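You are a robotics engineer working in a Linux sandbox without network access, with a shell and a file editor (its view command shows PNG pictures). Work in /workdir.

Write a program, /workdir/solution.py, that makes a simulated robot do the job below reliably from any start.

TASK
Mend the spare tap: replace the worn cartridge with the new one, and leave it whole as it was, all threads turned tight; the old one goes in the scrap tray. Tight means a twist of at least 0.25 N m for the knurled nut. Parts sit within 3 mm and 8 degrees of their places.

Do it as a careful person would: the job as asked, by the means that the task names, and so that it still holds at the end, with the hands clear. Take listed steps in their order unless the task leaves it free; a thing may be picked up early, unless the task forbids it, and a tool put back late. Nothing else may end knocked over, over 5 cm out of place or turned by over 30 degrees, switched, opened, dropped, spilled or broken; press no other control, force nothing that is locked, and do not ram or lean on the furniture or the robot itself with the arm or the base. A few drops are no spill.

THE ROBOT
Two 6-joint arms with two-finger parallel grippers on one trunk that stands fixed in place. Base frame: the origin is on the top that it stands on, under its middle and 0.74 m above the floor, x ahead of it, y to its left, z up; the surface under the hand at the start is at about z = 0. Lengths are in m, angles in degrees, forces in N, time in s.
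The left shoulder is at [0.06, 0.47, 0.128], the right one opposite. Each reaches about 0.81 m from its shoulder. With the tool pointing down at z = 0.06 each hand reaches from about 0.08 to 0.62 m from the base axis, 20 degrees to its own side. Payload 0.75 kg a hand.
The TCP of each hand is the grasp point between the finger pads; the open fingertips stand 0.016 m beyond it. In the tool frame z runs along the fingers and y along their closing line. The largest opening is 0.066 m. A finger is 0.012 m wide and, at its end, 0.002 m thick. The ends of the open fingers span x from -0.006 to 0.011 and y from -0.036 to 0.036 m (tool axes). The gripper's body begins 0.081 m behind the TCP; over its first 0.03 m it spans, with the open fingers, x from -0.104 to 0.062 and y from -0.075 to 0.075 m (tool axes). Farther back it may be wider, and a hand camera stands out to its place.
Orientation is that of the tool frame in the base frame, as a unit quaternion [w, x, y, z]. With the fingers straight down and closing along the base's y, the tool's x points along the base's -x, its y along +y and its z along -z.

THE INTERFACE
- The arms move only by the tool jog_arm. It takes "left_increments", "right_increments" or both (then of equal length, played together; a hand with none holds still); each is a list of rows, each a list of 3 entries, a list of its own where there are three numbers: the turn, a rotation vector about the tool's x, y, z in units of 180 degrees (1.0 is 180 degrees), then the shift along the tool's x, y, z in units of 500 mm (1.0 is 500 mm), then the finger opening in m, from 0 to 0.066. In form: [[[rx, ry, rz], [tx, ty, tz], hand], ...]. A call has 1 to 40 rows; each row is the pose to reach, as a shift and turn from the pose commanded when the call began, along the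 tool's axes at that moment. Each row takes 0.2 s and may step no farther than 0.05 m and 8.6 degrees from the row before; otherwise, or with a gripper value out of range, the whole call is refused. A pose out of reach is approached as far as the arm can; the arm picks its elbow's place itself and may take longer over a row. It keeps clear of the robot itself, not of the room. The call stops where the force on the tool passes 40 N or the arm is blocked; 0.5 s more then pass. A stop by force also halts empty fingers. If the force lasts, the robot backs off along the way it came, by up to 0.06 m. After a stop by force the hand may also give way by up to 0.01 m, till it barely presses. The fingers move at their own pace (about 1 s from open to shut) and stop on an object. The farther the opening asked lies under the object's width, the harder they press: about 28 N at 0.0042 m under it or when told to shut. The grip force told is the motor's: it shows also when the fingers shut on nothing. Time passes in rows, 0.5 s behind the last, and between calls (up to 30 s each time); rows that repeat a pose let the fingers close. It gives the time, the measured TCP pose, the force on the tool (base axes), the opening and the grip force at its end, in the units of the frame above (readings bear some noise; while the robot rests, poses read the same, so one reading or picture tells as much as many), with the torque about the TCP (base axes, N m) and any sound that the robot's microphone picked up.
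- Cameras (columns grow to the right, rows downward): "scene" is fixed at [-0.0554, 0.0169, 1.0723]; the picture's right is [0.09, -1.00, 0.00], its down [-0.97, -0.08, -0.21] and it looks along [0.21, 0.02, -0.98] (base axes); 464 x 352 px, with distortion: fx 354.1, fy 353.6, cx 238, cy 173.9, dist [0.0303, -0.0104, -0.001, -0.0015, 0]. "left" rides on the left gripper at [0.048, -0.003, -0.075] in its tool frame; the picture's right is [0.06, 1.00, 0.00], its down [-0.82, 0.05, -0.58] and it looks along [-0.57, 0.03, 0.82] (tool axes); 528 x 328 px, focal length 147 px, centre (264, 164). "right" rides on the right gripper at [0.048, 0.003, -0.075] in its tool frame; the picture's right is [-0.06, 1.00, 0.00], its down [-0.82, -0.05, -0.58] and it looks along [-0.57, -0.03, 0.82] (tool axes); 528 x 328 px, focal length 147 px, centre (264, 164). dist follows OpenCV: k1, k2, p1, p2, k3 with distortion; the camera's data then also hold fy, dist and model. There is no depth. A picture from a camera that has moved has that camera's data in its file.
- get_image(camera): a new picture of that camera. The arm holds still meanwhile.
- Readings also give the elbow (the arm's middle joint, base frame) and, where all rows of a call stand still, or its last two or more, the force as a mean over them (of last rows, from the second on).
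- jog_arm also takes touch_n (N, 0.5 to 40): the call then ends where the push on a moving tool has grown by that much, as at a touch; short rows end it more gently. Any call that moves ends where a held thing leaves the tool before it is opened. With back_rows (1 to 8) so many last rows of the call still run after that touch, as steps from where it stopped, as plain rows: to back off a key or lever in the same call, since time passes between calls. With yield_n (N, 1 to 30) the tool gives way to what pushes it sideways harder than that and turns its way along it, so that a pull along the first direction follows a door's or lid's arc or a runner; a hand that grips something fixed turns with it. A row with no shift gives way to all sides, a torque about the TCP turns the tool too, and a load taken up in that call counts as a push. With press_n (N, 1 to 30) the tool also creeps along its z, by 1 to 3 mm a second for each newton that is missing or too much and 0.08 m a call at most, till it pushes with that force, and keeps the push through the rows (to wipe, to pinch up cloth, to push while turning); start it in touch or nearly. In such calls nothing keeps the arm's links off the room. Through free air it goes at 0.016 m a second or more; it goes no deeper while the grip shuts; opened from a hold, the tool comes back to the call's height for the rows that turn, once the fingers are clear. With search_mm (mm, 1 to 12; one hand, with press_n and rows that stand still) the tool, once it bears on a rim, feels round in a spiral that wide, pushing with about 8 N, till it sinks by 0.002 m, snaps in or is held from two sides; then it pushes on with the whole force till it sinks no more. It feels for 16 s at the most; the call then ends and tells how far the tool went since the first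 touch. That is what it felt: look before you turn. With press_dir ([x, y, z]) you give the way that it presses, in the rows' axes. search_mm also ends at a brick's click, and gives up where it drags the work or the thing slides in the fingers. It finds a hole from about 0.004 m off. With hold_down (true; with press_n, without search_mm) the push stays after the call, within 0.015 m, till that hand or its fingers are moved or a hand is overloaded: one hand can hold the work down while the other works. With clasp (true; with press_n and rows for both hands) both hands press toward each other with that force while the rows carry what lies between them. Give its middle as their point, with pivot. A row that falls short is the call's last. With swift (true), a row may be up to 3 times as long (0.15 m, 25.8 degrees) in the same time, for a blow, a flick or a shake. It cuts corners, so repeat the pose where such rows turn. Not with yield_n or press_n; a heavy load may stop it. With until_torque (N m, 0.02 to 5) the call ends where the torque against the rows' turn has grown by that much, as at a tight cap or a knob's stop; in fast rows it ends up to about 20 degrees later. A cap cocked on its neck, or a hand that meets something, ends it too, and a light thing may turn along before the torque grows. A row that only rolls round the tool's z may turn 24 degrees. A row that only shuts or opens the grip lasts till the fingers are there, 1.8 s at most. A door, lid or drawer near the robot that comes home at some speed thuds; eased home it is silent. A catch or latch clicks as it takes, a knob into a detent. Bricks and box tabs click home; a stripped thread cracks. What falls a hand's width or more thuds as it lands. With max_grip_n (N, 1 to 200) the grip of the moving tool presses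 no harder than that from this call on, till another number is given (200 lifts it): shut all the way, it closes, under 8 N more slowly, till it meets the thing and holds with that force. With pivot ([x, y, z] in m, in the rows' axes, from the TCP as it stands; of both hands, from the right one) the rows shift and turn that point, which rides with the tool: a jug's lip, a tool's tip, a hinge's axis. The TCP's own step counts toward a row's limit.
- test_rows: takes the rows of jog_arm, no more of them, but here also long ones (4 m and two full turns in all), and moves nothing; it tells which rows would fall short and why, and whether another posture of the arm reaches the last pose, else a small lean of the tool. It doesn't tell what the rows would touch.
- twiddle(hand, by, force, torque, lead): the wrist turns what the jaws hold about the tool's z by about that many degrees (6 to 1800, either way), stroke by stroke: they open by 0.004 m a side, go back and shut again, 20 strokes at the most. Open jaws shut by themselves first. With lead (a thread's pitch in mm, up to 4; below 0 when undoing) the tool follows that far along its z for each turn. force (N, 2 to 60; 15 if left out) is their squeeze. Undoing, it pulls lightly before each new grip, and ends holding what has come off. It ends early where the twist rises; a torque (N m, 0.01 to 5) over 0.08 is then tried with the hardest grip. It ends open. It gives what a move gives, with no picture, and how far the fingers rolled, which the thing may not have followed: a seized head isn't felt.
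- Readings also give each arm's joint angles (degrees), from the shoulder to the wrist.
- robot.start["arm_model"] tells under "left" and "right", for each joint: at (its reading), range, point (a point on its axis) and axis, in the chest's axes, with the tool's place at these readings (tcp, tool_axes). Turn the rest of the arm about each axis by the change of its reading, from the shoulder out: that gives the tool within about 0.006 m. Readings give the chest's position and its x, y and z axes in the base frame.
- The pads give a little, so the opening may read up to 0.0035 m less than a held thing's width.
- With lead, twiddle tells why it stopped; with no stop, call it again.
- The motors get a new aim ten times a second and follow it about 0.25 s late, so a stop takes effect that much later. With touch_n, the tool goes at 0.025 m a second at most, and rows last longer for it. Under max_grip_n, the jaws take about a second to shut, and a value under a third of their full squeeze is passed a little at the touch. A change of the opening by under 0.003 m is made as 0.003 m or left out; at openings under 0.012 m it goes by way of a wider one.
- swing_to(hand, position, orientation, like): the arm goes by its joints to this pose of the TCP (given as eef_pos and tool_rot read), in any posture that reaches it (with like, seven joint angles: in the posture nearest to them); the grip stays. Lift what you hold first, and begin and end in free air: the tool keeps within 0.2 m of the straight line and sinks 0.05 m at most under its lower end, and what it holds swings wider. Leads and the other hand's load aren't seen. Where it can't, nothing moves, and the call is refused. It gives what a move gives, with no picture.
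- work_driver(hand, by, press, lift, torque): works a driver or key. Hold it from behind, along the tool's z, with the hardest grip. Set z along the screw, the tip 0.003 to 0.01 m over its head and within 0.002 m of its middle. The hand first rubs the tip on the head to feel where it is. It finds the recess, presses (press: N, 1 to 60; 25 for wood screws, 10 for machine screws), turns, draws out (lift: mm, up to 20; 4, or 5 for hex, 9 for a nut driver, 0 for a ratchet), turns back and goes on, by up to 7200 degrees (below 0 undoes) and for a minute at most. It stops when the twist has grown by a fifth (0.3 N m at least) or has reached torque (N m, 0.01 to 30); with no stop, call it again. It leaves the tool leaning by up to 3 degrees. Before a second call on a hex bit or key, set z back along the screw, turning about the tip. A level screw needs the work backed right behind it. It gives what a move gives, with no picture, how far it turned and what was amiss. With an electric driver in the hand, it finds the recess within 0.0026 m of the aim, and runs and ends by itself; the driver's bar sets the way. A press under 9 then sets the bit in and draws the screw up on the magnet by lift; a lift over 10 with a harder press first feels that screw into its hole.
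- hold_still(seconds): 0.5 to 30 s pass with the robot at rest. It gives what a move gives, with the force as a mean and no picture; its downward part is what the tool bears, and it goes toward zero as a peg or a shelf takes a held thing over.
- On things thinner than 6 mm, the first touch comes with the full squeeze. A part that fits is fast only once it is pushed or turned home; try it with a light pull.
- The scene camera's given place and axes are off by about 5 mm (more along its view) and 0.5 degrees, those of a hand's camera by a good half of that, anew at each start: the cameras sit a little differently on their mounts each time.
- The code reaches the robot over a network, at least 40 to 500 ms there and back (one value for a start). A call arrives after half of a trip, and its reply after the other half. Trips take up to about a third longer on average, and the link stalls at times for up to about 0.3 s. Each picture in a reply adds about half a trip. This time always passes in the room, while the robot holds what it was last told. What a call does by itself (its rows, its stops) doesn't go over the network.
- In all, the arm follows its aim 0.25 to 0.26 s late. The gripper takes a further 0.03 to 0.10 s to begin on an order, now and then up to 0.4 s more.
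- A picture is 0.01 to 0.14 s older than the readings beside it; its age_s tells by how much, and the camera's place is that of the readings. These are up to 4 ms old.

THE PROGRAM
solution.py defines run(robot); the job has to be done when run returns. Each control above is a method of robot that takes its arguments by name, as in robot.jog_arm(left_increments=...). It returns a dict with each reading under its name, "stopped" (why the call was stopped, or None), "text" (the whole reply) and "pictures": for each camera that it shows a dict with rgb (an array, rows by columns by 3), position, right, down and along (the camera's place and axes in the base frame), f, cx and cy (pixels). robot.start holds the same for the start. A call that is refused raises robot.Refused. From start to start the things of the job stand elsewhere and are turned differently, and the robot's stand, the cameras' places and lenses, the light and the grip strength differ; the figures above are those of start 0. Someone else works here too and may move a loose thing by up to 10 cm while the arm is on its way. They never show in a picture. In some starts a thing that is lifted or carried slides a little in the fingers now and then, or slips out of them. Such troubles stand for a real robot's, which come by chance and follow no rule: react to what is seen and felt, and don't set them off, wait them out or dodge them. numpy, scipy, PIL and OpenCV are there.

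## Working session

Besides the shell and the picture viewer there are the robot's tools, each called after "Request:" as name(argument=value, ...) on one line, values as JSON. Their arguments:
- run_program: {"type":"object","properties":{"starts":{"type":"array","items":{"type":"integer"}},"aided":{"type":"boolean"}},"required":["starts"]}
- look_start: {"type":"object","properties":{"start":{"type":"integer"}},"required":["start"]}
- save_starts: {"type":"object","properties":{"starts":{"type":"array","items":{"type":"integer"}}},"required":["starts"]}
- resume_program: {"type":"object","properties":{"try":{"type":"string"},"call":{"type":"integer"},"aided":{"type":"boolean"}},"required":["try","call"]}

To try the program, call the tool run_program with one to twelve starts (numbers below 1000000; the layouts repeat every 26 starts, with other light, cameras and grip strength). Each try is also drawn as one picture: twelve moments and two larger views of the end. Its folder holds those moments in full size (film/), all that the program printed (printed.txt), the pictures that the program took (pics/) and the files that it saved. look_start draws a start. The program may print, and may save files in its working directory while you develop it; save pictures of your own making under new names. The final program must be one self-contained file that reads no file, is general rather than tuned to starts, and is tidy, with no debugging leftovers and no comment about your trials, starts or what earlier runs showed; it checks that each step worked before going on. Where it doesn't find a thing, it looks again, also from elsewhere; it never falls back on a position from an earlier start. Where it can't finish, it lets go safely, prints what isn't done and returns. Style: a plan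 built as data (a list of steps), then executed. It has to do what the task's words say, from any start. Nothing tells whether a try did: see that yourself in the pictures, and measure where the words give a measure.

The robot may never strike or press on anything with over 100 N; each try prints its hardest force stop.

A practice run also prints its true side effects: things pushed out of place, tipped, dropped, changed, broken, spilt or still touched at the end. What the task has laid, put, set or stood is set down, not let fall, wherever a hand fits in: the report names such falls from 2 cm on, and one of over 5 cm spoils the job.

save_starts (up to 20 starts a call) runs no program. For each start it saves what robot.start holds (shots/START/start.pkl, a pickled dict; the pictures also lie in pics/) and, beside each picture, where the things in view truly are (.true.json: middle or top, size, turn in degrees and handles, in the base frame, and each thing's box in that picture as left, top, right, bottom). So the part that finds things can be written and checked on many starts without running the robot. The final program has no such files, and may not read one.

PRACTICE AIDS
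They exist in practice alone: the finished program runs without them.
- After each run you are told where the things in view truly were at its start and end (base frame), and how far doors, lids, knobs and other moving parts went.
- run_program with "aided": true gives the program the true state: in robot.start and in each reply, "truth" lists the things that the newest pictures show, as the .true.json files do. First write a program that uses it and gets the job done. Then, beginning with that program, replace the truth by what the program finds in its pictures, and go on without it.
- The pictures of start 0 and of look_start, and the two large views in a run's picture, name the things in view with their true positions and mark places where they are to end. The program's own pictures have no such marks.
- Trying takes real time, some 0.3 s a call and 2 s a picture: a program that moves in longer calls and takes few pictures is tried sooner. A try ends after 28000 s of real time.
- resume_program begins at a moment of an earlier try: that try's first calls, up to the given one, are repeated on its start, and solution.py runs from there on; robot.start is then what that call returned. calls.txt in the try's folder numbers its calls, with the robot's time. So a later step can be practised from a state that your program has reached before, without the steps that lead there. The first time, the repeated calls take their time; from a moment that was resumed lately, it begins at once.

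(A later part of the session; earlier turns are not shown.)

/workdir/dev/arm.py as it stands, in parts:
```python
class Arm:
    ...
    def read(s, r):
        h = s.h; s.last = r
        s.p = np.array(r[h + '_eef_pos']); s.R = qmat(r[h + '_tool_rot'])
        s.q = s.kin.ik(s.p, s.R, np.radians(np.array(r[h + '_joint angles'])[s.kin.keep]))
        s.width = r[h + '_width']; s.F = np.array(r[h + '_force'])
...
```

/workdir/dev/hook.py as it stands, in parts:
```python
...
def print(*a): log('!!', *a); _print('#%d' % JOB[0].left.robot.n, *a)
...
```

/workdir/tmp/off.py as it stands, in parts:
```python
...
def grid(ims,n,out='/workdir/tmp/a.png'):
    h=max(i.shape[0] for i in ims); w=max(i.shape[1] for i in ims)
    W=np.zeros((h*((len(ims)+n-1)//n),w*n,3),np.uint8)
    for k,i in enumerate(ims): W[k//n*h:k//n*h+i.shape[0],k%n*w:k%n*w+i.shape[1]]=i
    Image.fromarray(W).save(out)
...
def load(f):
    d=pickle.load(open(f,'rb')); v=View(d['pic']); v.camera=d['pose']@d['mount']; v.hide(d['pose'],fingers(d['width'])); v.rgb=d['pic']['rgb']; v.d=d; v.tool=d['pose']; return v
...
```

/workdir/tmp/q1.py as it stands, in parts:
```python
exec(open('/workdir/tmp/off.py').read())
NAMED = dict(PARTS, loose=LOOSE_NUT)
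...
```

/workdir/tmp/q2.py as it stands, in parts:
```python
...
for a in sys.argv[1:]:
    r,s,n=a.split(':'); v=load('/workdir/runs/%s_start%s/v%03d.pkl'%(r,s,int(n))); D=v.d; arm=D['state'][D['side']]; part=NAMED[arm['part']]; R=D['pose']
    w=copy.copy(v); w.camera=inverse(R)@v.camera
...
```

```bash
cd /workdir && ./lg 033_start68 tap,handle,cover 677 762 | cut -c1-200 | grep -v "^ #7[0-5][0-9].*Tz [-0-9.]* w 36.5 g [0-9.]*$" ;  ./lg 033_start68 tap,handle,cover 705 722 | cut -c1-200; ./lg 033_start68 tap,handle 850 1260 | grep -E "look|stopped|!!|out of reach" | cut -c1-170 | awk 'NR%3==0' | head -30
```

```text
 #677 991s l [245.2 18.4 227.7] yaw 26.8 lean [1.6 0.3] F [-2.5, 5.7, -2.7] Tz -0.01 w 30.0 g 0.1
== step 17 at call 677: put on the mixer handle
 > fetch left mixer handle
 > find_loose left mixer handle
 #678 994s l [371.8 288.6 234.9] yaw 0.4 lean [0.1 -1.1] F [4.5, -2.7, 1.1] Tz 0.0 w 66.0 g 0.0
 #679 996s l [370.5 290.2 128.1] yaw -0.3 lean [0.8 0.8] F [0.2, 0.0, 1.4] Tz 0.0 w 66.0 g 0.0
 #680 look tap [214, -1, 67] y-60.0 t0; handle [338, 286, 12] y-85.0 t0; cover [239, 14, 139] y-60.0 t0
 fit_loose 0.78 [365.0 290.6 10.7] yaw 1.1 lean [-0.0 -1.4]
 > pick left mixer handle
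 > grasps left mixer handle
 < grasps [(0, 0), (180, 0), (0, -20), (0, 20)]
 #681 998s l [368.3 290.4 125.2] yaw 0.8 lean [0.1 0.3] F [-0.5, 0.2, 1.3] Tz 0.0 w 58.1 g 0.0
 #682 999s l [367.2 290.5 81.5] yaw 1.1 lean [-0.1 -0.1] F [0.4, -0.5, 0.8] Tz -0.01 w 58.1 g 0.0
 #683 look tap [214, -1, 67] y-60.0 t0; handle [338, 286, 12] y-85.0 t0; cover [239, 14, 139] y-60.0 t0
 fit_loose 0.84 [364.3 290.1 9.5] yaw 1.0 lean [0.1 -2.0]
 > take left mixer handle
 #684 1001s l [367.1 290.5 69.4] yaw 1.1 lean [-0.1 -0.1] F [1.1, -0.2, 1.7] Tz -0.02 w 58.1 g 0.1
 #685 1002s l [367.0 290.5 57.0] yaw 1.1 lean [0.1 0.2] F [0.2, 0.1, 0.6] Tz 0.0 w 58.1 g 0.1
 #686 1003s l [367.2 290.1 46.2] yaw 1.1 lean [-0.0 -0.1] F [0.3, -1.0, 2.7] Tz 0.03 w 58.1 g 0.2
 #687 1004s l [366.9 290.2 42.9] yaw 1.0 lean [-0.0 -0.1] F [0.5, -0.7, 1.5] Tz -0.01 w 58.1 g 0.2
 #688 1006s l [367.1 290.2 40.6] yaw 1.0 lean [-0.0 -0.1] F [0.0, -0.1, 1.8] Tz 0.03 w 58.1 g 0.1
 #689 1007s l [367.0 290.0 37.4] yaw 1.0 lean [0.1 0.1] F [0.8, 0.1, 1.7] Tz 0.02 w 58.1 g 0.1
 #690 1008s l [366.3 290.4 34.4] yaw 1.0 lean [-0.0 -0.1] F [0.2, -0.7, 2.4] Tz 0.03 w 58.1 g 0.0
 #691 1009s l [366.6 290.1 31.1] yaw 1.0 lean [-0.0 -0.1] F [0.1, -0.6, 1.7] Tz 0.02 w 58.1 g 0.0
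 #692 1010s l [367.2 289.7 27.9] yaw 1.0 lean [0.1 -0.0] F [0.0, -0.8, 1.2] Tz 0.03 w 58.1 g 0.0
 #693 1011s l [366.4 290.1 24.7] yaw 0.8 lean [0.1 -0.0] F [0.2, -0.2, 1.9] Tz 0.04 w 58.1 g 0.0
 #694 1012s l [366.7 289.9 21.9] yaw 0.8 lean [0.1 -0.0] F [0.4, -1.1, 2.2] Tz 0.04 w 58.1 g 0.1
 #695 1013s l [366.8 291.0 19.9] yaw 0.9 lean [-0.0 0.1] F [0.5, -0.8, 1.6] Tz 0.04 w 58.1 g 0.0
 #696 1014s l [367.4 291.4 17.8] yaw 1.3 lean [-0.2 -0.1] F [0.7, -0.1, 2.6] Tz 0.03 w 58.1 g 0.0
 #697 1016s l [366.8 290.8 17.3] yaw 1.1 lean [-0.1 0.1] F [1.0, -0.8, 9.2] Tz 0.0 w 36.7 g 31.7
 #698 look tap [214, -1, 67] y-60.0 t0; handle [337, 286, 12] y-84.0 t0; cover [239, 14, 139] y-60.0 t0
 fit_held 0.52 [7.0 0.0 7.9] yaw 176.7 lean [179.8 -5.0]
 #699 1019s l [362.3 294.4 56.1] yaw 1.2 lean [-1.0 -1.3] F [0.4, -0.6, -3.7] Tz -0.03 w 36.7 g 31.9
 < fetch True
 > aim left mixer handle
 #700 1023s l [247.4 21.2 245.8] yaw 26.4 lean [-0.1 0.7] F [-3.1, 6.7, -3.7] Tz -0.01 w 36.7 g 31.7
 #701 1024s l [251.8 17.8 230.0] yaw 26.7 lean [-0.1 0.5] F [1.6, -2.6, 1.7] Tz -0.02 w 36.7 g 31.7
 #702 look tap [214, -1, 67] y-60.0 t0; handle [223, 0, 223] y-60.0 t0; cover [239, 14, 139] y-60.0 t0
 fit_held 0.49 [6.6 -0.2 10.1] yaw 0.2 lean [-1.3 168.2]
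 > seat left mixer handle
 #703 1026s l [248.3 17.8 212.2] yaw 27.2 lean [-4.0 7.0] F [2.0, -5.1, 0.8] Tz -0.02 w 36.7 g 32.6
 #704 1027s l [249.1 18.6 209.4] yaw 27.5 lean [-4.5 7.1] F [1.8, -5.4, 1.0] Tz 0.0 w 36.7 g 31.8
 #705 1028s l [248.6 19.8 203.0] yaw 27.2 lean [-5.2 6.8] F [1.6, -7.7, 1.3] Tz 0.04 w 36.7 g 32.1
 #706 1030s l [247.0 19.1 202.2] yaw 27.4 lean [-4.9 6.4] F [2.3, -6.2, 2.3] Tz 0.0 w 36.7 g 31.3
 #707 1031s l [247.0 18.9 201.0] yaw 27.3 lean [-4.6 6.4] F [2.8, -8.4, 6.5] Tz 0.0 w 36.7 g 31.7
 #708 1048s l [252.4 16.9 199.3] yaw 28.8 lean [-3.6 7.5] F [4.1, -1.6, 15.8] Tz -0.04 w 36.7 g 31.9 {'press_n': 8.0, 'search_mm': 4} ['the left tool went since the first touch: [0.0058, -0.0023, -0.0
 #709 1049s l [251.9 17.1 199.4] yaw 32.6 lean [-3.6 7.4] F [2.1, 3.5, 9.5] Tz -0.08 w 36.7 g 32.3
 #710 1051s l [251.8 17.1 199.4] yaw 32.9 lean [-3.6 7.4] F [3.5, -2.3, 17.2] Tz -0.05 w 36.7 g 31.9
 #711 1052s l [250.4 15.4 199.5] yaw 25.3 lean [-2.2 8.0] F [4.2, -2.6, 17.0] Tz 0.06 w 36.7 g 31.9
 #712 1053s l [250.3 15.3 199.4] yaw 25.0 lean [-2.0 8.2] F [3.3, -1.7, 17.4] Tz -0.03 w 36.7 g 31.6
 #713 1054s l [249.6 16.5 199.4] yaw 36.1 lean [-3.6 7.6] F [0.5, 4.6, 14.1] Tz -0.12 w 36.7 g 32.0
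 #714 1055s l [249.5 16.5 199.3] yaw 36.3 lean [-3.5 7.7] F [2.1, 1.9, 19.9] Tz -0.06 w 36.7 g 31.6
 #715 1056s l [247.7 14.2 199.2] yaw 21.2 lean [-1.1 8.5] F [2.2, -1.6, 20.6] Tz 0.05 w 36.7 g 31.9
 #716 1058s l [247.6 14.0 198.9] yaw 20.7 lean [-0.8 8.6] F [1.4, 1.0, 22.9] Tz 0.03 w 37.0 g 33.0
 #717 1059s l [248.6 14.5 198.8] yaw 28.1 lean [-1.5 8.6] F [3.2, 3.8, 18.0] Tz -0.09 w 37.0 g 31.6
 #718 1060s l [248.5 14.6 198.8] yaw 28.3 lean [-1.6 8.6] F [0.5, 3.2, 22.2] Tz -0.04 w 37.0 g 31.1
 < seat False
 #719 1061s l [248.4 14.6 198.7] yaw 28.4 lean [-2.0 8.5] F [1.4, 2.6, 15.5] Tz -0.03 w 37.0 g 32.1
 #720 1062s l [247.9 15.1 198.7] yaw 28.4 lean [-2.6 8.2] F [2.4, 0.9, 10.1] Tz 0.0 w 37.0 g 32.1
 #721 1063s l [247.0 15.7 198.7] yaw 28.4 lean [-3.7 7.6] F [-0.1, 5.5, 2.9] Tz -0.04 w 37.0 g 32.1
 #722 1064s l [241.5 12.5 199.5] yaw 27.7 lean [-4.5 6.9] F [-2.3, 6.4, -2.9] Tz 0.02 w 37.0 g 32.3
 #723 1065s l [243.6 13.1 205.8] yaw 27.4 lean [-4.4 7.0] F [-2.6, 7.4, -3.2] Tz -0.03 w 37.0 g 32.3
 #724 1066s l [247.3 14.6 213.0] yaw 27.4 lean [-4.4 6.9] F [-2.0, 7.1, -4.0] Tz -0.03 w 37.0 g 32.1
 #725 1068s l [249.5 11.0 214.8] yaw 27.8 lean [-3.1 7.5] F [1.6, -5.0, -1.3] Tz -0.04 w 37.0 g 32.3
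 > aim left mixer handle
 #726 1069s l [247.6 18.7 238.6] yaw 28.0 lean [-5.0 10.6] F [0.3, -0.6, -3.7] Tz 0.01 w 37.0 g 31.8
 #727 1070s l [248.3 19.6 233.3] yaw 27.3 lean [-5.3 10.9] F [2.6, -9.5, 1.7] Tz 0.03 w 37.0 g 31.9
 #728 look tap [214, -1, 67] y-60.0 t0; handle [222, 3, 226] y-60.0 t2; cover [239, 14, 139] y-60.0 t0
 fit_held 0.60 [6.4 0.0 9.0] yaw -1.6 lean [2.4 176.4]
 > seat left mixer handle
 #729 1072s l [248.8 20.7 222.0] yaw 27.2 lean [-2.9 5.6] F [3.6, -7.6, 1.9] Tz 0.03 w 37.0 g 32.4
 #730 1073s l [245.7 19.7 211.7] yaw 26.7 lean [-2.2 4.0] F [2.8, -8.1, 0.9] Tz 0.02 w 37.0 g 31.6
 #731 1074s l [246.8 19.6 204.6] yaw 26.8 lean [-1.9 3.5] F [2.3, -8.2, 2.0] Tz 0.01 w 37.0 g 31.8
 #732 1075s l [246.7 19.5 201.1] yaw 26.4 lean [-1.6 3.4] F [3.5, -7.9, 0.7] Tz 0.03 w 37.0 g 32.0
 #733 1076s l [246.7 19.2 198.1] yaw 26.4 lean [-1.5 3.4] F [3.5, -7.7, 1.4] Tz 0.02 w 37.0 g 31.8
 #734 1078s l [246.7 19.5 198.1] yaw 26.4 lean [-1.0 3.5] F [2.0, -5.3, 2.3] Tz -0.01 w 37.0 g 32.0
 #735 1079s l [247.2 19.9 198.0] yaw 26.9 lean [-0.8 3.6] F [2.8, -6.2, 5.5] Tz 0.0 w 37.0 g 31.6
 #736 1080s l [247.2 20.2 197.9] yaw 26.9 lean [-0.7 4.0] F [2.3, -6.2, 6.5] Tz -0.01 w 37.0 g 31.8
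 #737 1097s l [246.0 17.9 197.9] yaw 26.9 lean [0.4 4.2] F [0.1, -0.2, 6.5] Tz -0.02 w 37.0 g 31.6 {'press_n': 8.0, 'search_mm': 4} ['the left tool went since the first touch: [-0.0012, -0.0022, 0.0]'
 #738 1098s l [245.4 19.2 198.0] yaw 31.0 lean [0.1 4.2] F [-0.7, 3.8, 2.3] Tz -0.03 w 37.0 g 32.1
 #739 1099s l [245.3 19.4 198.0] yaw 31.0 lean [-0.1 4.1] F [0.0, -1.9, 12.8] Tz 0.0 w 37.0 g 32.5
 #740 1100s l [245.5 18.6 198.1] yaw 23.5 lean [0.5 4.2] F [0.4, -3.0, 13.7] Tz -0.02 w 37.0 g 32.0
 #741 1102s l [245.6 18.4 198.1] yaw 23.5 lean [0.8 4.4] F [0.1, -1.7, 15.1] Tz -0.03 w 37.0 g 32.3
 #742 1103s l [245.7 19.3 197.8] yaw 35.0 lean [0.5 4.4] F [-1.5, 3.0, 9.7] Tz 0.0 w 37.0 g 32.2
 #743 1104s l [245.6 19.4 197.8] yaw 35.1 lean [0.5 4.4] F [1.4, -2.0, 15.7] Tz 0.01 w 37.0 g 32.0
 #744 1105s l [245.3 18.0 197.7] yaw 19.6 lean [1.5 4.5] F [0.7, 0.7, 17.0] Tz 0.03 w 37.0 g 32.1
 #745 1106s l [245.2 18.1 197.7] yaw 19.6 lean [1.8 4.5] F [-0.7, 0.3, 18.2] Tz 0.04 w 37.0 g 31.9
 #746 1108s l [245.7 18.9 197.9] yaw 26.9 lean [1.7 4.7] F [-1.4, 1.3, 16.2] Tz 0.0 w 37.0 g 31.7
 #747 1109s l [246.1 18.9 196.6] yaw 27.0 lean [1.6 4.8] F [0.0, -1.1, 19.3] Tz 0.02 w 37.0 g 32.2
 < seat False
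 #748 1110s l [246.0 19.3 196.2] yaw 27.2 lean [1.4 4.7] F [-1.2, 2.0, 10.7] Tz 0.01 w 37.0 g 32.3
 #749 1111s l [245.9 19.8 196.1] yaw 27.3 lean [0.3 4.3] F [-1.9, 4.0, 2.5] Tz 0.01 w 37.0 g 32.2
 #750 1112s l [245.7 19.8 196.8] yaw 27.4 lean [-0.8 3.8] F [-2.1, 6.1, -2.4] Tz 0.02 w 37.0 g 31.8
 #751 1114s l [245.8 19.1 204.1] yaw 27.5 lean [-0.8 3.8] F [-1.8, 5.3, -3.1] Tz 0.01 w 37.0 g 32.3
 #752 1115s l [245.6 19.4 211.6] yaw 27.5 lean [-0.8 3.8] F [-2.0, 6.3, -2.6] Tz 0.01 w 37.0 g 32.2
 #753 1116s l [246.7 18.2 215.4] yaw 27.0 lean [-0.2 4.1] F [-0.2, -2.4, -1.6] Tz 0.02 w 37.0 g 32.3
 > aim left mixer handle
 #754 1117s l [248.1 22.2 253.4] yaw 26.5 lean [0.4 3.9] F [-2.2, 5.9, -4.1] Tz 0.01 w 37.0 g 31.9
 #755 1119s l [249.2 19.7 232.2] yaw 26.8 lean [-1.2 3.3] F [0.3, -1.1, 0.4] Tz 0.04 w 37.0 g 32.1
 #756 look tap [214, -1, 67] y-60.0 t0; handle [223, 4, 235] y-62.0 t16; cover [239, 14, 139] y-60.0 t0
 fit_held 0.39 [6.4 0.2 9.0] yaw -4.1 lean [6.2 176.4]
 > seat left mixer handle
 #757 1120s l [249.2 19.2 216.0] yaw 26.7 lean [-2.0 3.1] F [0.8, -2.6, 1.8] Tz -0.02 w 37.0 g 31.6
 #758 1122s l [249.5 19.0 203.1] yaw 26.4 lean [-2.5 2.8] F [2.0, -5.3, 2.0] Tz 0.0 w 37.0 g 31.5
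 #759 1123s l [249.3 19.5 198.5] yaw 26.5 lean [-2.9 2.8] F [2.3, -6.6, 2.0] Tz 0.01 w 37.0 g 31.8
 #760 1124s l [249.2 19.5 196.2] yaw 26.5 lean [-2.7 2.8] F [2.8, -6.5, 4.7] Tz 0.0 w 37.0 g 31.9
 #761 1125s l [249.3 19.5 196.2] yaw 26.7 lean [-2.5 3.0] F [2.3, -7.4, 5.7] Tz 0.0 w 37.0 g 32.0
 #762 1134s l [260.6 21.7 179.0] yaw 28.1 lean [-2.0 3.4] F [-0.4, -1.0, 4.9] Tz 0.02 w 36.5 g 30.8 {'press_n': 8.0, 'search_mm': 4} ['the left tool went since the first touch: [0.0114, 0.0022, -0.017
 #705 1028s l [248.6 19.8 203.0] yaw 27.2 lean [-5.2 6.8] F [1.6, -7.7, 1.3] Tz 0.04 w 36.7 g 32.1
 #706 1030s l [247.0 19.1 202.2] yaw 27.4 lean [-4.9 6.4] F [2.3, -6.2, 2.3] Tz 0.0 w 36.7 g 31.3
 #707 1031s l [247.0 18.9 201.0] yaw 27.3 lean [-4.6 6.4] F [2.8, -8.4, 6.5] Tz 0.0 w 36.7 g 31.7
 #708 1048s l [252.4 16.9 199.3] yaw 28.8 lean [-3.6 7.5] F [4.1, -1.6, 15.8] Tz -0.04 w 36.7 g 31.9 {'press_n': 8.0, 'search_mm': 4} ['the left tool went since the first touch: [0.0058, -0.0023, -0.0
 #709 1049s l [251.9 17.1 199.4] yaw 32.6 lean [-3.6 7.4] F [2.1, 3.5, 9.5] Tz -0.08 w 36.7 g 32.3
 #710 1051s l [251.8 17.1 199.4] yaw 32.9 lean [-3.6 7.4] F [3.5, -2.3, 17.2] Tz -0.05 w 36.7 g 31.9
 #711 1052s l [250.4 15.4 199.5] yaw 25.3 lean [-2.2 8.0] F [4.2, -2.6, 17.0] Tz 0.06 w 36.7 g 31.9
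 #712 1053s l [250.3 15.3 199.4] yaw 25.0 lean [-2.0 8.2] F [3.3, -1.7, 17.4] Tz -0.03 w 36.7 g 31.6
 #713 1054s l [249.6 16.5 199.4] yaw 36.1 lean [-3.6 7.6] F [0.5, 4.6, 14.1] Tz -0.12 w 36.7 g 32.0
 #714 1055s l [249.5 16.5 199.3] yaw 36.3 lean [-3.5 7.7] F [2.1, 1.9, 19.9] Tz -0.06 w 36.7 g 31.6
 #715 1056s l [247.7 14.2 199.2] yaw 21.2 lean [-1.1 8.5] F [2.2, -1.6, 20.6] Tz 0.05 w 36.7 g 31.9
 #716 1058s l [247.6 14.0 198.9] yaw 20.7 lean [-0.8 8.6] F [1.4, 1.0, 22.9] Tz 0.03 w 37.0 g 33.0
 #717 1059s l [248.6 14.5 198.8] yaw 28.1 lean [-1.5 8.6] F [3.2, 3.8, 18.0] Tz -0.09 w 37.0 g 31.6
 #718 1060s l [248.5 14.6 198.8] yaw 28.3 lean [-1.6 8.6] F [0.5, 3.2, 22.2] Tz -0.04 w 37.0 g 31.1
 < seat False
 #719 1061s l [248.4 14.6 198.7] yaw 28.4 lean [-2.0 8.5] F [1.4, 2.6, 15.5] Tz -0.03 w 37.0 g 32.1
 #720 1062s l [247.9 15.1 198.7] yaw 28.4 lean [-2.6 8.2] F [2.4, 0.9, 10.1] Tz 0.0 w 37.0 g 32.1
 #721 1063s l [247.0 15.7 198.7] yaw 28.4 lean [-3.7 7.6] F [-0.1, 5.5, 2.9] Tz -0.04 w 37.0 g 32.1
 #722 1064s l [241.5 12.5 199.5] yaw 27.7 lean [-4.5 6.9] F [-2.3, 6.4, -2.9] Tz 0.02 w 37.0 g 32.3
 #853 1290s l [327.7 -1.6 199.6] yaw -0.2 lean [1.0 0.3] F [-0.3, 0.2, -0.1] Tz 0.03 w 66.0 g 0.1 ['left hand out of reach, approached as far as the arm can: row 2 (row 2
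 #858 look tap [214, -1, 67] y-60.0 t0; handle [274, 172, 15] y62.0 t90
 #864 look tap [214, -1, 67] y-60.0 t0; handle [274, 172, 15] y62.0 t90
 #873 look tap [214, -1, 67] y-60.0 t0; handle [274, 172, 15] y62.0 t90
 #879 look tap [214, -1, 67] y-60.0 t0; handle [274, 172, 15] y62.0 t90
 #886 1395s l [219.1 -30.6 225.1] yaw -0.1 lean [0.5 -0.0] F [-0.8, 4.0, -2.5] Tz 0.0 w 66.0 g 0.0 ['left hand out of reach, approached as far as the arm can: row 2 (row 
 #891 look tap [214, -1, 67] y-60.0 t0; handle [274, 172, 15] y62.0 t90
 #900 look tap [214, -1, 67] y-60.0 t0; handle [274, 172, 15] y62.0 t90
 #909 look tap [214, -1, 67] y-60.0 t0; handle [274, 172, 15] y62.0 t90
!! put on the mixer handle: the mixer handle is not to be seen
 #922 1506s l [288.4 7.9 248.8] yaw 0.2 lean [1.3 -0.0] F [-1.3, 2.0, -1.0] Tz 0.02 w 66.0 g 0.0 ['left hand out of reach, approached as far as the arm can: row 7 (row 7:
 #927 look tap [214, -1, 67] y-60.0 t0; handle [274, 172, 15] y62.0 t90
 #936 look tap [214, -1, 67] y-60.0 t0; handle [274, 172, 15] y62.0 t90
 #945 look tap [214, -1, 67] y-60.0 t0; handle [274, 172, 15] y62.0 t90
 #951 look tap [214, -1, 67] y-60.0 t0; handle [274, 172, 15] y62.0 t90
 #957 look tap [214, -1, 67] y-60.0 t0; handle [274, 172, 15] y62.0 t90
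 #963 look tap [214, -1, 67] y-60.0 t0; handle [274, 172, 15] y62.0 t90
 #969 look tap [214, -1, 67] y-60.0 t0; handle [274, 172, 15] y62.0 t90
 #978 look tap [214, -1, 67] y-60.0 t0; handle [274, 172, 15] y62.0 t90
 #982 look tap [214, -1, 67] y-60.0 t0; handle [274, 172, 15] y62.0 t90
 #988 look tap [214, -1, 67] y-60.0 t0; handle [274, 172, 15] y62.0 t90
 #994 look tap [214, -1, 67] y-60.0 t0; handle [274, 172, 15] y62.0 t90
 #1000 look tap [214, -1, 67] y-60.0 t0; handle [274, 172, 15] y62.0 t90
 #1009 look tap [214, -1, 67] y-60.0 t0; handle [274, 172, 15] y62.0 t90
 #1015 look tap [214, -1, 67] y-60.0 t0; handle [274, 172, 15] y62.0 t90
 #1022 1816s l [160.3 -32.1 250.5] yaw 0.3 lean [0.8 0.2] F [-0.8, 3.3, -0.6] Tz 0.03 w 66.0 g 0.1 ['left hand out of reach, approached as far as the arm can: row 4 (row 
 #1027 look tap [239, 45, 67] y-79.0 t0; handle [274, 174, 15] y61.0 t90
 #1033 look tap [239, 45, 67] y-79.0 t0; handle [274, 174, 15] y61.0 t90
 #1042 look tap [239, 45, 67] y-79.0 t0; handle [274, 174, 15] y61.0 t90
 #1051 look tap [239, 45, 67] y-79.0 t0; handle [274, 174, 15] y61.0 t90
```

```bash
cd /workdir && cat > tmp/q5.py <<'EOF'
exec(open('/workdir/tmp/off.py').read())
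# q5 box scale run:start:call ... : crops of looks
box=tuple(map(int,sys.argv[1].split(','))); s=float(sys.argv[2]); ims=[]
for a in sys.argv[4:]:
    r,st,n=a.split(':'); D=pickle.load(open('/workdir/runs/%s_start%s/v%03d.pkl'%(r,st,int(n)),'rb'))
    im=((D['pic']['rgb']/255.)**.7*255).astype(np.uint8)[box[1]:box[3],box[0]:box[2]]; im=np.ascontiguousarray(cv2.resize(im,None,fx=s,fy=s,interpolation=cv2.INTER_CUBIC))
    cv2.putText(im,a,(3,14),0,.5,(0,255,255),1); ims.append(im)
grid(ims,int(sys.argv[3]))
EOF
ls runs/033_start68/v{6,7}*.pkl | tr '\n' ' ' | sed 's/runs.033_start68.//g'
```

```text
v607.pkl v611.pkl v647.pkl v651.pkl v680.pkl v683.pkl v698.pkl v702.pkl v728.pkl v756.pkl v781.pkl 
```

```bash
cd /workdir && ./lg 033_start66 washer 410 426 | cut -c1-260;  echo; ./lg 033_start69 handle 26 46 | cut -c1-260; echo; ./lg 033_start69 handle 730 752 | cut -c1-260
```

```text
 #410 467s r [433.8 -288.1 16.3] yaw -0.6 lean [0.3 -0.0] F [-1.3, -1.7, 10.1] Tz -0.04 w 51.9 g 0.5
 #411 467s r [433.8 -288.1 16.4] yaw -0.6 lean [0.3 -0.0] F [1.1, -0.1, 6.5] Tz -0.06 w 51.7 g 0.2
 #412 468s r [433.8 -288.2 16.4] yaw -0.5 lean [0.3 -0.0] F [3.0, 0.0, 4.5] Tz 0.03 w 51.7 g 0.5
 #413 469s r [433.8 -295.5 16.2] yaw -0.9 lean [0.8 -0.5] F [2.2, -1.5, 4.6] Tz -0.02 w 31.5 g 28.1
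 #414 look washer [428, -298, 2] y-90.0 t0
 fit_held 0.78 [4.8 -0.0 16.8] yaw -118.8 lean [-154.8 -90.0]
 #415 471s r [427.1 -290.9 55.3] yaw -0.2 lean [1.0 -1.8] F [1.5, 0.3, -3.0] Tz 0.0 w 31.5 g 28.1
 < fetch True
 > aim right thrust washer
 #416 476s r [227.7 -42.4 248.8] yaw -22.7 lean [0.4 0.9] F [-2.0, -4.4, -2.6] Tz 0.02 w 30.6 g 21.1
 #417 476s r [228.1 -40.6 246.9] yaw -22.7 lean [0.3 0.8] F [0.3, -0.7, 2.0] Tz 0.0 w 0.0 g 20.4 ['stopped in row 1 (right hand): the held thing left the tool; the commanded pose is now the measured one']
 #418 478s r [228.1 -40.3 246.5] yaw -22.8 lean [0.1 0.8] F [1.3, 2.0, 1.1] Tz 0.0 w 65.5 g 0.0
!! put on the thrust washer: the thrust washer has left the fingers
 > fetch right thrust washer
 > find_on_tap right thrust washer
 #419 479s r [226.7 -39.8 246.4] yaw -22.4 lean [0.1 0.4] F [-0.6, -2.1, -1.0] Tz -0.01 w 65.5 g 0.0
 #420 480s r [226.8 -37.4 232.2] yaw -21.9 lean [-0.2 -0.2] F [0.1, 1.8, 1.5] Tz -0.01 w 65.5 g 0.1
 #421 look washer [230, -42, 157] y-96.0 t33
 fit_hanging 0.48 [225.5 -38.3 139.2] yaw -22.1 lean [11.0 -5.5]
 #422 482s r [165.4 -36.5 232.3] yaw -0.1 lean [1.0 -0.3] F [0.9, 5.6, 0.7] Tz 0.01 w 65.5 g 0.1
 #423 483s r [163.8 -39.2 198.6] yaw -0.1 lean [0.3 0.1] F [1.6, 5.4, 1.1] Tz -0.04 w 65.5 g 0.1
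 #424 look washer [230, -42, 157] y-96.0 t33
 > find_loose right thrust washer
 #425 486s r [381.0 -68.4 247.9] yaw -0.1 lean [-1.1 0.1] F [-3.6, -4.5, -2.9] Tz -0.03 w 65.5 g 0.0
 #426 487s r [381.3 -64.9 207.6] yaw 0.2 lean [0.8 -1.3] F [5.3, 7.7, 2.1] Tz 0.02 w 65.5 g 0.1

 #26 30s r [204.7 -14.4 186.2] yaw -14.5 lean [-0.1 -0.1] F [0.7, 3.8, 0.6] Tz 0.04 w 58.0 g 0.0
 #27 31s r [204.2 -15.9 183.4] yaw -14.4 lean [0.3 -0.3] F [1.2, 6.2, 1.1] Tz -0.04 w 58.0 g 0.0
 #28 32s r [204.1 -14.8 183.6] yaw -14.5 lean [-0.1 -0.2] F [1.6, 5.4, 0.7] Tz -0.06 w 36.7 g 32.6
 #29 look handle [171, -18, 177] y-104.0 t3
 fit_held 0.64 [1.4 0.2 17.7] yaw 32.1 lean [48.1 -173.2]
 #30 34s r [204.0 -14.8 187.0] yaw -14.5 lean [0.0 -0.2] F [0.9, 6.0, -5.2] Tz -0.06 w 36.7 g 33.2
 #31 34s r [204.1 -15.4 193.1] yaw -14.5 lean [0.0 -0.2] F [1.9, 4.8, -6.7] Tz -0.05 w 36.7 g 32.8
 #32 35s r [203.6 -17.2 201.8] yaw -14.5 lean [0.4 -0.4] F [-0.4, -1.7, -3.0] Tz 0.03 w 36.7 g 33.3
 #33 37s r [204.3 -16.9 244.6] yaw -14.4 lean [-0.8 -0.1] F [-1.9, -6.8, -3.4] Tz 0.02 w 36.7 g 32.8
 > park right
 > set_down right
 #34 39s r [260.6 -160.5 229.1] yaw -7.2 lean [-0.1 -0.6] F [0.2, -0.1, 0.4] Tz 0.01 w 0.0 g 26.1 ['heard: thud, thud', 'stopped in row 7 (right hand): the held thing left the tool; the commanded pose is now the measured one']
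 #35 41s r [260.7 -160.4 229.1] yaw -7.2 lean [-0.1 -0.6] F [0.1, 0.9, 0.5] Tz -0.01 w 66.1 g 0.0
!! take off the mixer handle: the mixer handle has left the fingers
 > fetch right mixer handle
 > find_loose right mixer handle
 #36 42s r [260.4 -159.8 229.2] yaw -0.6 lean [0.0 -0.0] F [1.7, 2.6, 1.8] Tz -0.03 w 66.1 g 0.0
 #37 43s r [258.6 -160.1 125.5] yaw 0.3 lean [-0.6 0.3] F [1.3, 1.0, 1.2] Tz -0.02 w 66.1 g 0.1
 #38 look handle [192, -164, 12] y72.0 t180
 fit_loose 0.32 [246.7 -170.2 -5.6] yaw -14.0 lean [0.2 0.9]
 > find_on_tap right mixer handle
 #39 47s r [199.4 -14.6 234.1] yaw -13.9 lean [0.7 -0.2] F [-2.0, -4.8, -3.7] Tz 0.01 w 66.1 g 0.0
 #40 48s r [201.7 -10.6 224.8] yaw -14.2 lean [0.2 0.1] F [0.6, 2.4, 2.0] Tz 0.01 w 66.1 g 0.1
 #41 look handle [192, -164, 12] y72.0 t180
 fit_hanging 0.50 [199.5 -12.0 163.6] yaw -14.8 lean [2.1 12.6]
 #42 50s r [199.8 -158.5 241.6] yaw -0.6 lean [0.0 -0.0] F [1.1, 2.9, 1.5] Tz -0.03 w 66.1 g 0.1
 #43 51s r [199.2 -161.9 200.3] yaw -0.0 lean [0.1 -0.1] F [1.1, 4.2, 1.5] Tz -0.05 w 66.1 g 0.2
 #44 look handle [192, -164, 12] y72.0 t180
 > find_loose right mixer handle
 #45 73s r [225.2 -170.4 200.4] yaw -0.0 lean [-0.1 -0.0] F [-0.2, -4.1, -0.7] Tz -0.02 w 66.1 g 0.1
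 #46 74s r [229.5 -160.8 125.5] yaw -0.2 lean [-0.9 0.3] F [0.6, 0.4, 1.6] Tz -0.02 w 66.1 g 0.0

 #730 884s r [299.0 -286.5 17.2] yaw -2.2 lean [0.7 0.3] F [-1.4, 0.0, 12.1] Tz -0.1 w 58.0 g 0.7
 #731 885s r [299.0 -286.5 17.2] yaw -2.2 lean [0.7 0.3] F [1.1, 0.8, 10.2] Tz -0.1 w 58.0 g 0.0
 #732 886s r [298.9 -286.7 17.3] yaw -2.1 lean [0.7 0.3] F [1.4, 2.4, 3.5] Tz 0.01 w 57.8 g 0.0
 #733 887s r [298.6 -287.8 17.2] yaw -2.1 lean [0.9 0.0] F [0.6, 0.5, 2.8] Tz -0.03 w 37.1 g 32.7
 #734 look handle [262, -290, 12] y80.0 t180
 fit_held 0.35 [1.5 0.0 16.9] yaw 169.8 lean [-178.6 12.9]
 #735 889s r [293.9 -292.1 59.3] yaw -2.0 lean [1.8 -1.0] F [0.3, 0.0, -3.5] Tz -0.02 w 37.1 g 32.2
 < fetch True
 > aim right mixer handle
 #736 891s r [289.7 -277.0 170.3] yaw -2.5 lean [1.6 -0.8] F [-0.6, -0.3, -2.2] Tz 0.02 w 0.0 g 25.5 ['stopped in row 5 (right hand): the held thing left the tool; the commanded pose is now the measured one']
 #737 893s r [289.9 -276.9 170.3] yaw -2.6 lean [1.6 -0.7] F [-0.7, -0.7, 1.2] Tz -0.01 w 66.1 g 0.1
!! put on the mixer handle: the mixer handle has left the fingers
 > fetch right mixer handle
 > find_loose right mixer handle
 #738 894s r [289.0 -275.6 169.2] yaw -0.0 lean [0.5 -0.3] F [2.9, 1.9, 1.4] Tz 0.03 w 66.1 g 0.0
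 #739 895s r [287.7 -277.6 124.5] yaw 0.1 lean [-0.7 0.7] F [0.2, -0.1, 1.7] Tz 0.03 w 66.1 g 0.1
 #740 look handle [372, -234, 16] y-109.0 t90
 fit_loose 0.06 [305.8 -263.3 5.0] yaw -14.5 lean [-0.0 0.0]
 > find_on_tap right mixer handle
 #741 898s r [202.5 -20.6 234.9] yaw -16.5 lean [0.5 -0.1] F [-1.2, -5.5, -3.4] Tz 0.02 w 66.1 g 0.1
 #742 899s r [203.9 -15.6 233.1] yaw -17.0 lean [-0.4 0.0] F [0.4, 1.8, 1.5] Tz 0.01 w 66.1 g 0.0
 #743 look handle [372, -234, 16] y-109.0 t90
 fit_hanging 0.47 [202.1 -15.8 165.2] yaw -16.9 lean [4.1 14.6]
 #744 903s r [229.6 -276.7 209.3] yaw -0.0 lean [0.4 -0.1] F [0.8, 2.0, 1.7] Tz 0.0 w 66.1 g 0.0
 #745 904s r [227.3 -277.1 199.8] yaw 0.1 lean [0.0 -0.2] F [1.6, 2.6, 1.4] Tz -0.02 w 66.1 g 0.1
 #746 look handle [372, -234, 16] y-109.0 t90
 > find_loose right mixer handle
 #747 927s r [341.7 -450.9 160.2] yaw -0.0 lean [-0.8 0.6] F [0.5, 0.0, 2.2] Tz -0.01 w 66.1 g 0.1
 #748 928s r [342.3 -452.4 120.4] yaw -0.2 lean [-0.3 -0.2] F [1.2, 0.7, 2.1] Tz 0.0 w 66.1 g 0.0
 #749 look handle [372, -234, 16] y-109.0 t90
 fit_loose 0.34 [353.8 -458.4 8.0] yaw 70.2 lean [0.1 0.1]
 > find_loose right mixer handle
 #750 932s r [347.5 -257.3 234.7] yaw 0.1 lean [0.3 -0.4] F [-3.9, -2.7, -2.3] Tz -0.01 w 66.1 g 0.0
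 #751 933s r [351.2 -253.8 225.2] yaw 0.1 lean [-0.2 0.5] F [0.2, -0.3, 1.8] Tz -0.04 w 66.1 g 0.0
 #752 look handle [372, -234, 16] y-109.0 t90
 fit_loose 0.48 [364.1 -271.5 1.9] yaw -107.1 lean [-0.1 -0.1]
 > find_loose right mixer handle
```

```bash
cd /workdir && ./lg 033_start71 handle,nut,ring 679 770 | grep -E "look|fit_|<|>|!!" | cut -c1-200;  echo; ./lg 033_start72 handle,nut,ring,worn,tray 669 700 | grep -E "look|fit_|<|>|!!" | cut -c1-200
```

```text
 > fetch right mixer handle
 > find_loose right mixer handle
 #682 look ring [184, -131, 152] y-99.0 t0; handle [297, -338, 12] y-90.0 t0; nut [184, -132, 135] y-52.0 t0
 fit_loose 0.77 [328.5 -335.9 1.1] yaw 1.1 lean [0.1 -0.5]
 > pick right mixer handle
 > grasps right mixer handle
 < grasps [(0, 20), (180, 0), (0, 35), (180, -20)]
 #685 look ring [184, -131, 152] y-99.0 t0; handle [297, -338, 12] y-90.0 t0; nut [184, -132, 135] y-52.0 t0
 fit_loose 0.77 [325.1 -334.4 4.4] yaw 1.2 lean [0.4 -2.6]
 > take right mixer handle
 #700 look ring [184, -131, 152] y-99.0 t0; handle [297, -338, 12] y-90.0 t0; nut [184, -132, 135] y-52.0 t0
 fit_held 0.62 [4.8 0.3 16.5] yaw 2.7 lean [-4.6 159.4]
 < fetch False
 > park right
 > set_down right
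 #704 look ring [184, -131, 152] y-99.0 t0; handle [301, -336, 68] y-91.0 t1; nut [184, -132, 135] y-52.0 t0
 fit_held 0.63 [4.9 0.3 16.4] yaw 2.7 lean [-4.8 159.1]
 > release right
 > fetch right mixer handle
 > find_loose right mixer handle
 #725 look ring [184, -131, 152] y-99.0 t0; handle [299, -338, 12] y-91.0 t0; nut [184, -132, 135] y-52.0 t0
 fit_loose 0.77 [332.0 -336.3 -1.4] yaw -0.4 lean [0.2 0.6]
 > pick right mixer handle
 > grasps right mixer handle
 < grasps [(0, 20), (180, 0), (0, 35), (180, -20)]
 #728 look ring [184, -131, 152] y-99.0 t0; handle [299, -338, 12] y-91.0 t0; nut [184, -132, 135] y-52.0 t0
 fit_loose 0.78 [326.2 -335.4 3.9] yaw -0.1 lean [0.5 -2.7]
 > take right mixer handle
 #742 look ring [184, -131, 152] y-99.0 t0; handle [299, -338, 12] y-90.0 t0; nut [184, -132, 135] y-52.0 t0
 fit_held 0.64 [3.8 0.4 16.9] yaw -1.1 lean [1.6 160.9]
 < fetch False
 > park right
 > set_down right
 #746 look ring [184, -131, 152] y-99.0 t0; handle [302, -336, 68] y-90.0 t1; nut [184, -132, 135] y-52.0 t0
 fit_held 0.61 [3.5 0.4 17.0] yaw -1.5 lean [2.2 161.4]
 > release right
!! put on the mixer handle: the mixer handle cannot be taken as it has to be held
 > fetch right mixer handle
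 > find_loose right mixer handle
 #767 look ring [184, -131, 152] y-99.0 t0; handle [299, -339, 12] y-89.0 t0; nut [184, -132, 135] y-52.0 t0
 fit_loose 0.77 [329.2 -336.8 5.6] yaw 1.5 lean [0.2 -1.6]
 > pick right mixer handle
 > grasps right mixer handle
 < grasps [(0, 20), (0, 35), (180, 0), (180, -20)]
 #770 look ring [184, -131, 152] y-99.0 t0; handle [299, -339, 12] y-89.0 t0; nut [184, -132, 135] y-52.0 t0
 fit_loose 0.77 [330.5 -335.9 0.0] yaw 0.5 lean [0.6 1.3]
 > take right mixer handle

 > fetch right mixer handle
 > find_loose right mixer handle
 #672 look handle [285, -276, 12] y-91.0 t0; worn [127, -225, 41] y-111.0 t0; tray [133, -225, 13] y-118.0 t0
 fit_loose 0.81 [317.5 -278.9 0.5] yaw -0.5 lean [0.2 1.0]
 > pick right mixer handle
 > grasps right mixer handle
 < grasps [(180, 0), (0, 20), (0, 35), (180, -20)]
 #675 look handle [285, -276, 12] y-91.0 t0; worn [127, -225, 41] y-111.0 t0; tray [133, -225, 13] y-118.0 t0
 fit_loose 0.77 [315.6 -278.3 1.0] yaw 1.4 lean [-0.1 0.1]
 > take right mixer handle
 #690 look handle [285, -277, 12] y-91.0 t0; worn [127, -225, 41] y-111.0 t0; tray [133, -225, 13] y-118.0 t0
 fit_held 0.74 [3.1 -0.2 17.0] yaw -54.4 lean [-160.3 81.2]
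 < fetch False
 > park right
 > set_down right
 #694 look handle [287, -274, 73] y-91.0 t1; worn [127, -225, 41] y-111.0 t0; tray [133, -225, 13] y-118.0 t0
 fit_held 0.75 [3.2 -0.2 17.0] yaw -83.6 lean [-134.6 119.1]
```

```bash
cd /workdir && ./lg 033_start68 tap,handle 972 982 | cut -c1-330;  ./lg 033_start68 tap,handle 1015 1027 | cut -c1-330; python3 - <<'EOF'
import pickle
c,m=pickle.load(open('/workdir/runs/033_start68/calls.pkl','rb'))
print(m['left'])
EOF
```

```text
 #972 look tap [214, -1, 67] y-60.0 t0; handle [274, 172, 15] y62.0 t90
 fit_loose 0.35 [240.5 164.9 8.5] yaw 13.2 lean [-0.0 0.0]
 > find_loose left mixer handle
 #973 1658s l [279.5 197.6 235.9] yaw 0.5 lean [-0.4 -0.5] F [-1.5, 2.6, -2.5] Tz -0.04 w 66.0 g 0.1
 #974 1659s l [279.8 195.0 126.0] yaw -0.1 lean [0.5 -0.1] F [0.5, -0.8, 1.3] Tz -0.03 w 66.0 g 0.1
 #975 look tap [214, -1, 67] y-60.0 t0; handle [274, 172, 15] y62.0 t90
 fit_loose 0.42 [273.6 185.0 1.9] yaw -75.8 lean [-0.0 0.0]
 #976 1664s l [7.3 262.4 208.0] yaw -0.1 lean [-0.5 0.6] F [-0.9, -2.2, 2.2] Tz -0.03 w 66.0 g 0.0
 #977 1665s l [4.5 263.4 200.2] yaw -0.1 lean [-0.2 0.3] F [-0.7, -3.2, 1.8] Tz -0.01 w 66.0 g 0.0
 #978 look tap [214, -1, 67] y-60.0 t0; handle [274, 172, 15] y62.0 t90
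 > find_loose left mixer handle
 #979 1683s l [85.1 347.3 225.8] yaw -1.7 lean [-0.6 -0.4] F [1.2, 0.3, -1.0] Tz 0.0 w 66.0 g 0.0 ['the left upper arm leant on something, up to 76 N', 'hardest press of base, trunk or arm so far: 72 N', 'stopped in row 8 (left hand): the arm was blocked (upper arm on something outside); the commanded pose is now the measured on
!! put on the mixer handle: the left arm was stopped on its way
 > fetch left mixer handle
 > find_on_tap left mixer handle
 #980 1687s l [241.7 14.2 242.8] yaw 25.9 lean [-0.1 -0.2] F [-3.1, 6.0, -2.6] Tz 0.02 w 66.0 g 0.1 ['hardest press of base, trunk or arm so far: 72 N']
 #981 1689s l [245.2 12.7 217.5] yaw 26.2 lean [-1.2 -0.4] F [3.2, -8.7, 2.4] Tz -0.01 w 66.0 g 0.1 ['hardest press of base, trunk or arm so far: 72 N']
 #982 look tap [214, -1, 67] y-60.0 t0; handle [274, 172, 15] y62.0 t90
 fit_hanging 0.38 [241.3 14.6 175.1] yaw 25.9 lean [-5.5 11.8]
 #1015 look tap [214, -1, 67] y-60.0 t0; handle [274, 172, 15] y62.0 t90
 fit_loose 0.16 [193.1 -27.8 25.5] yaw -153.6 lean [0.0 -0.0]
 > find_on_tap left mixer handle
 #1016 1791s l [246.1 17.2 234.9] yaw 25.7 lean [-0.4 -0.2] F [3.2, -8.0, 2.6] Tz 0.0 w 66.0 g 0.0 ['hardest press of base, trunk or arm so far: 72 N']
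 #1017 1792s l [244.9 18.6 228.5] yaw 27.0 lean [0.2 -0.1] F [2.8, -7.7, 2.2] Tz -0.01 w 66.0 g 0.0 ['hardest press of base, trunk or arm so far: 72 N']
 #1018 look tap [214, -1, 67] y-60.0 t0; handle [274, 172, 15] y62.0 t90
 fit_hanging 0.42 [239.7 18.2 164.5] yaw 26.2 lean [-6.5 8.3]
 #1019 1795s l [128.8 -7.9 244.8] yaw 0.1 lean [0.5 0.2] F [0.0, 3.8, -3.4] Tz -0.02 w 66.0 g 0.1 ['hardest press of base, trunk or arm so far: 72 N']
 #1020 1796s l [132.6 -12.7 195.3] yaw 0.1 lean [-0.5 0.2] F [0.2, -8.0, 1.4] Tz 0.0 w 66.0 g 0.3 ['hardest press of base, trunk or arm so far: 72 N']
 #1021 look tap [214, -1, 67] y-60.0 t0; handle [274, 172, 15] y62.0 t90
 > find_loose left mixer handle
 #1022 1816s l [160.3 -32.1 250.5] yaw 0.3 lean [0.8 0.2] F [-0.8, 3.3, -0.6] Tz 0.03 w 66.0 g 0.1 ['left hand out of reach, approached as far as the arm can: row 4 (row 4: the arm is stretched; short by 0.012 m and 0.0 degrees)', 'hardest press of base, trunk or arm so far: 72 N']
 #1023 1818s l [191.0 -70.7 125.5] yaw -0.3 lean [0.3 0.1] F [-0.5, 0.8, 2.0] Tz -0.03 w 66.0 g 0.2 ['hardest press of base, trunk or arm so far: 72 N']
 #1024 look tap [214, -1, 67] y-60.0 t0; handle [274, 172, 15] y62.0 t90
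 fit_loose 0.39 [220.6 -150.5 -3.7] yaw 25.6 lean [-0.2 0.3]
 > find_loose left mixer handle
 #1025 1820s l [190.8 -69.4 163.6] yaw -0.2 lean [0.1 -0.0] F [-1.3, 2.7, -0.2] Tz -0.04 w 66.0 g 0.0 ['left hand out of reach, approached as far as the arm can: row 2 (row 2: the arm is stretched; short by 0.015 m and 0.0 degrees)', 'hardest press of base, trunk or arm so far: 72 N']
 #1026 1823s l [364.9 93.4 207.0] yaw -0.0 lean [-0.6 -1.0] F [3.7, -4.6, 0.5] Tz 0.03 w 66.0 g 0.0 ['heard: pop', 'hardest press of base, trunk or arm so far: 72 N']
 #1027 look tap [239, 45, 67] y-79.0 t0; handle [274, 174, 15] y61.0 t90
 fit_loose 0.30 [341.7 98.4 7.7] yaw 114.1 lean [0.1 -0.1]
 > find_loose left mixer handle
{'at': [0.01, -18.65, 0.0, 89.04, -0.13, 110.35, -0.23], 'range': [[-175.0, 175.0], [-104.0, 70.0], [0.0, 0.0], [2.0, 178.0], [-175.0, 175.0], [-105.0, 126.0], [-175.0, 175.0]], 'point': [[0.06, 0.47, -0.048], [0.06, 0.47, 0.0], [0.06, 0.47, 0.0], [0.0205, 0.47, 0.3033], [0.2089, 0.47, 0.3705], [0.3031, 0.47, 0.404], [0.3017, 0.4702, 0.2993]], 'axis': [[0.0, 0.0, -1.0], [0.0002, 1.0, 0.0], [0.0, 0.0, 0.0], [0.0002, 1.0, 0.0], [-0.942, 0.0002, -0.3356], [-0.0006, 1.0, 0.0021], [0.0129, -0.0021, 0.9999]], 'slides': [False, False, False, False, False, False, False], 'tcp': [0.3006, 0.4704, 0.2043], 'tool_axes': [[-0.9999, 0.0026, 0.0121], [0.0026, 1.0, 0.002], [-0.0121, 0.0021, -0.9999]]}
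```

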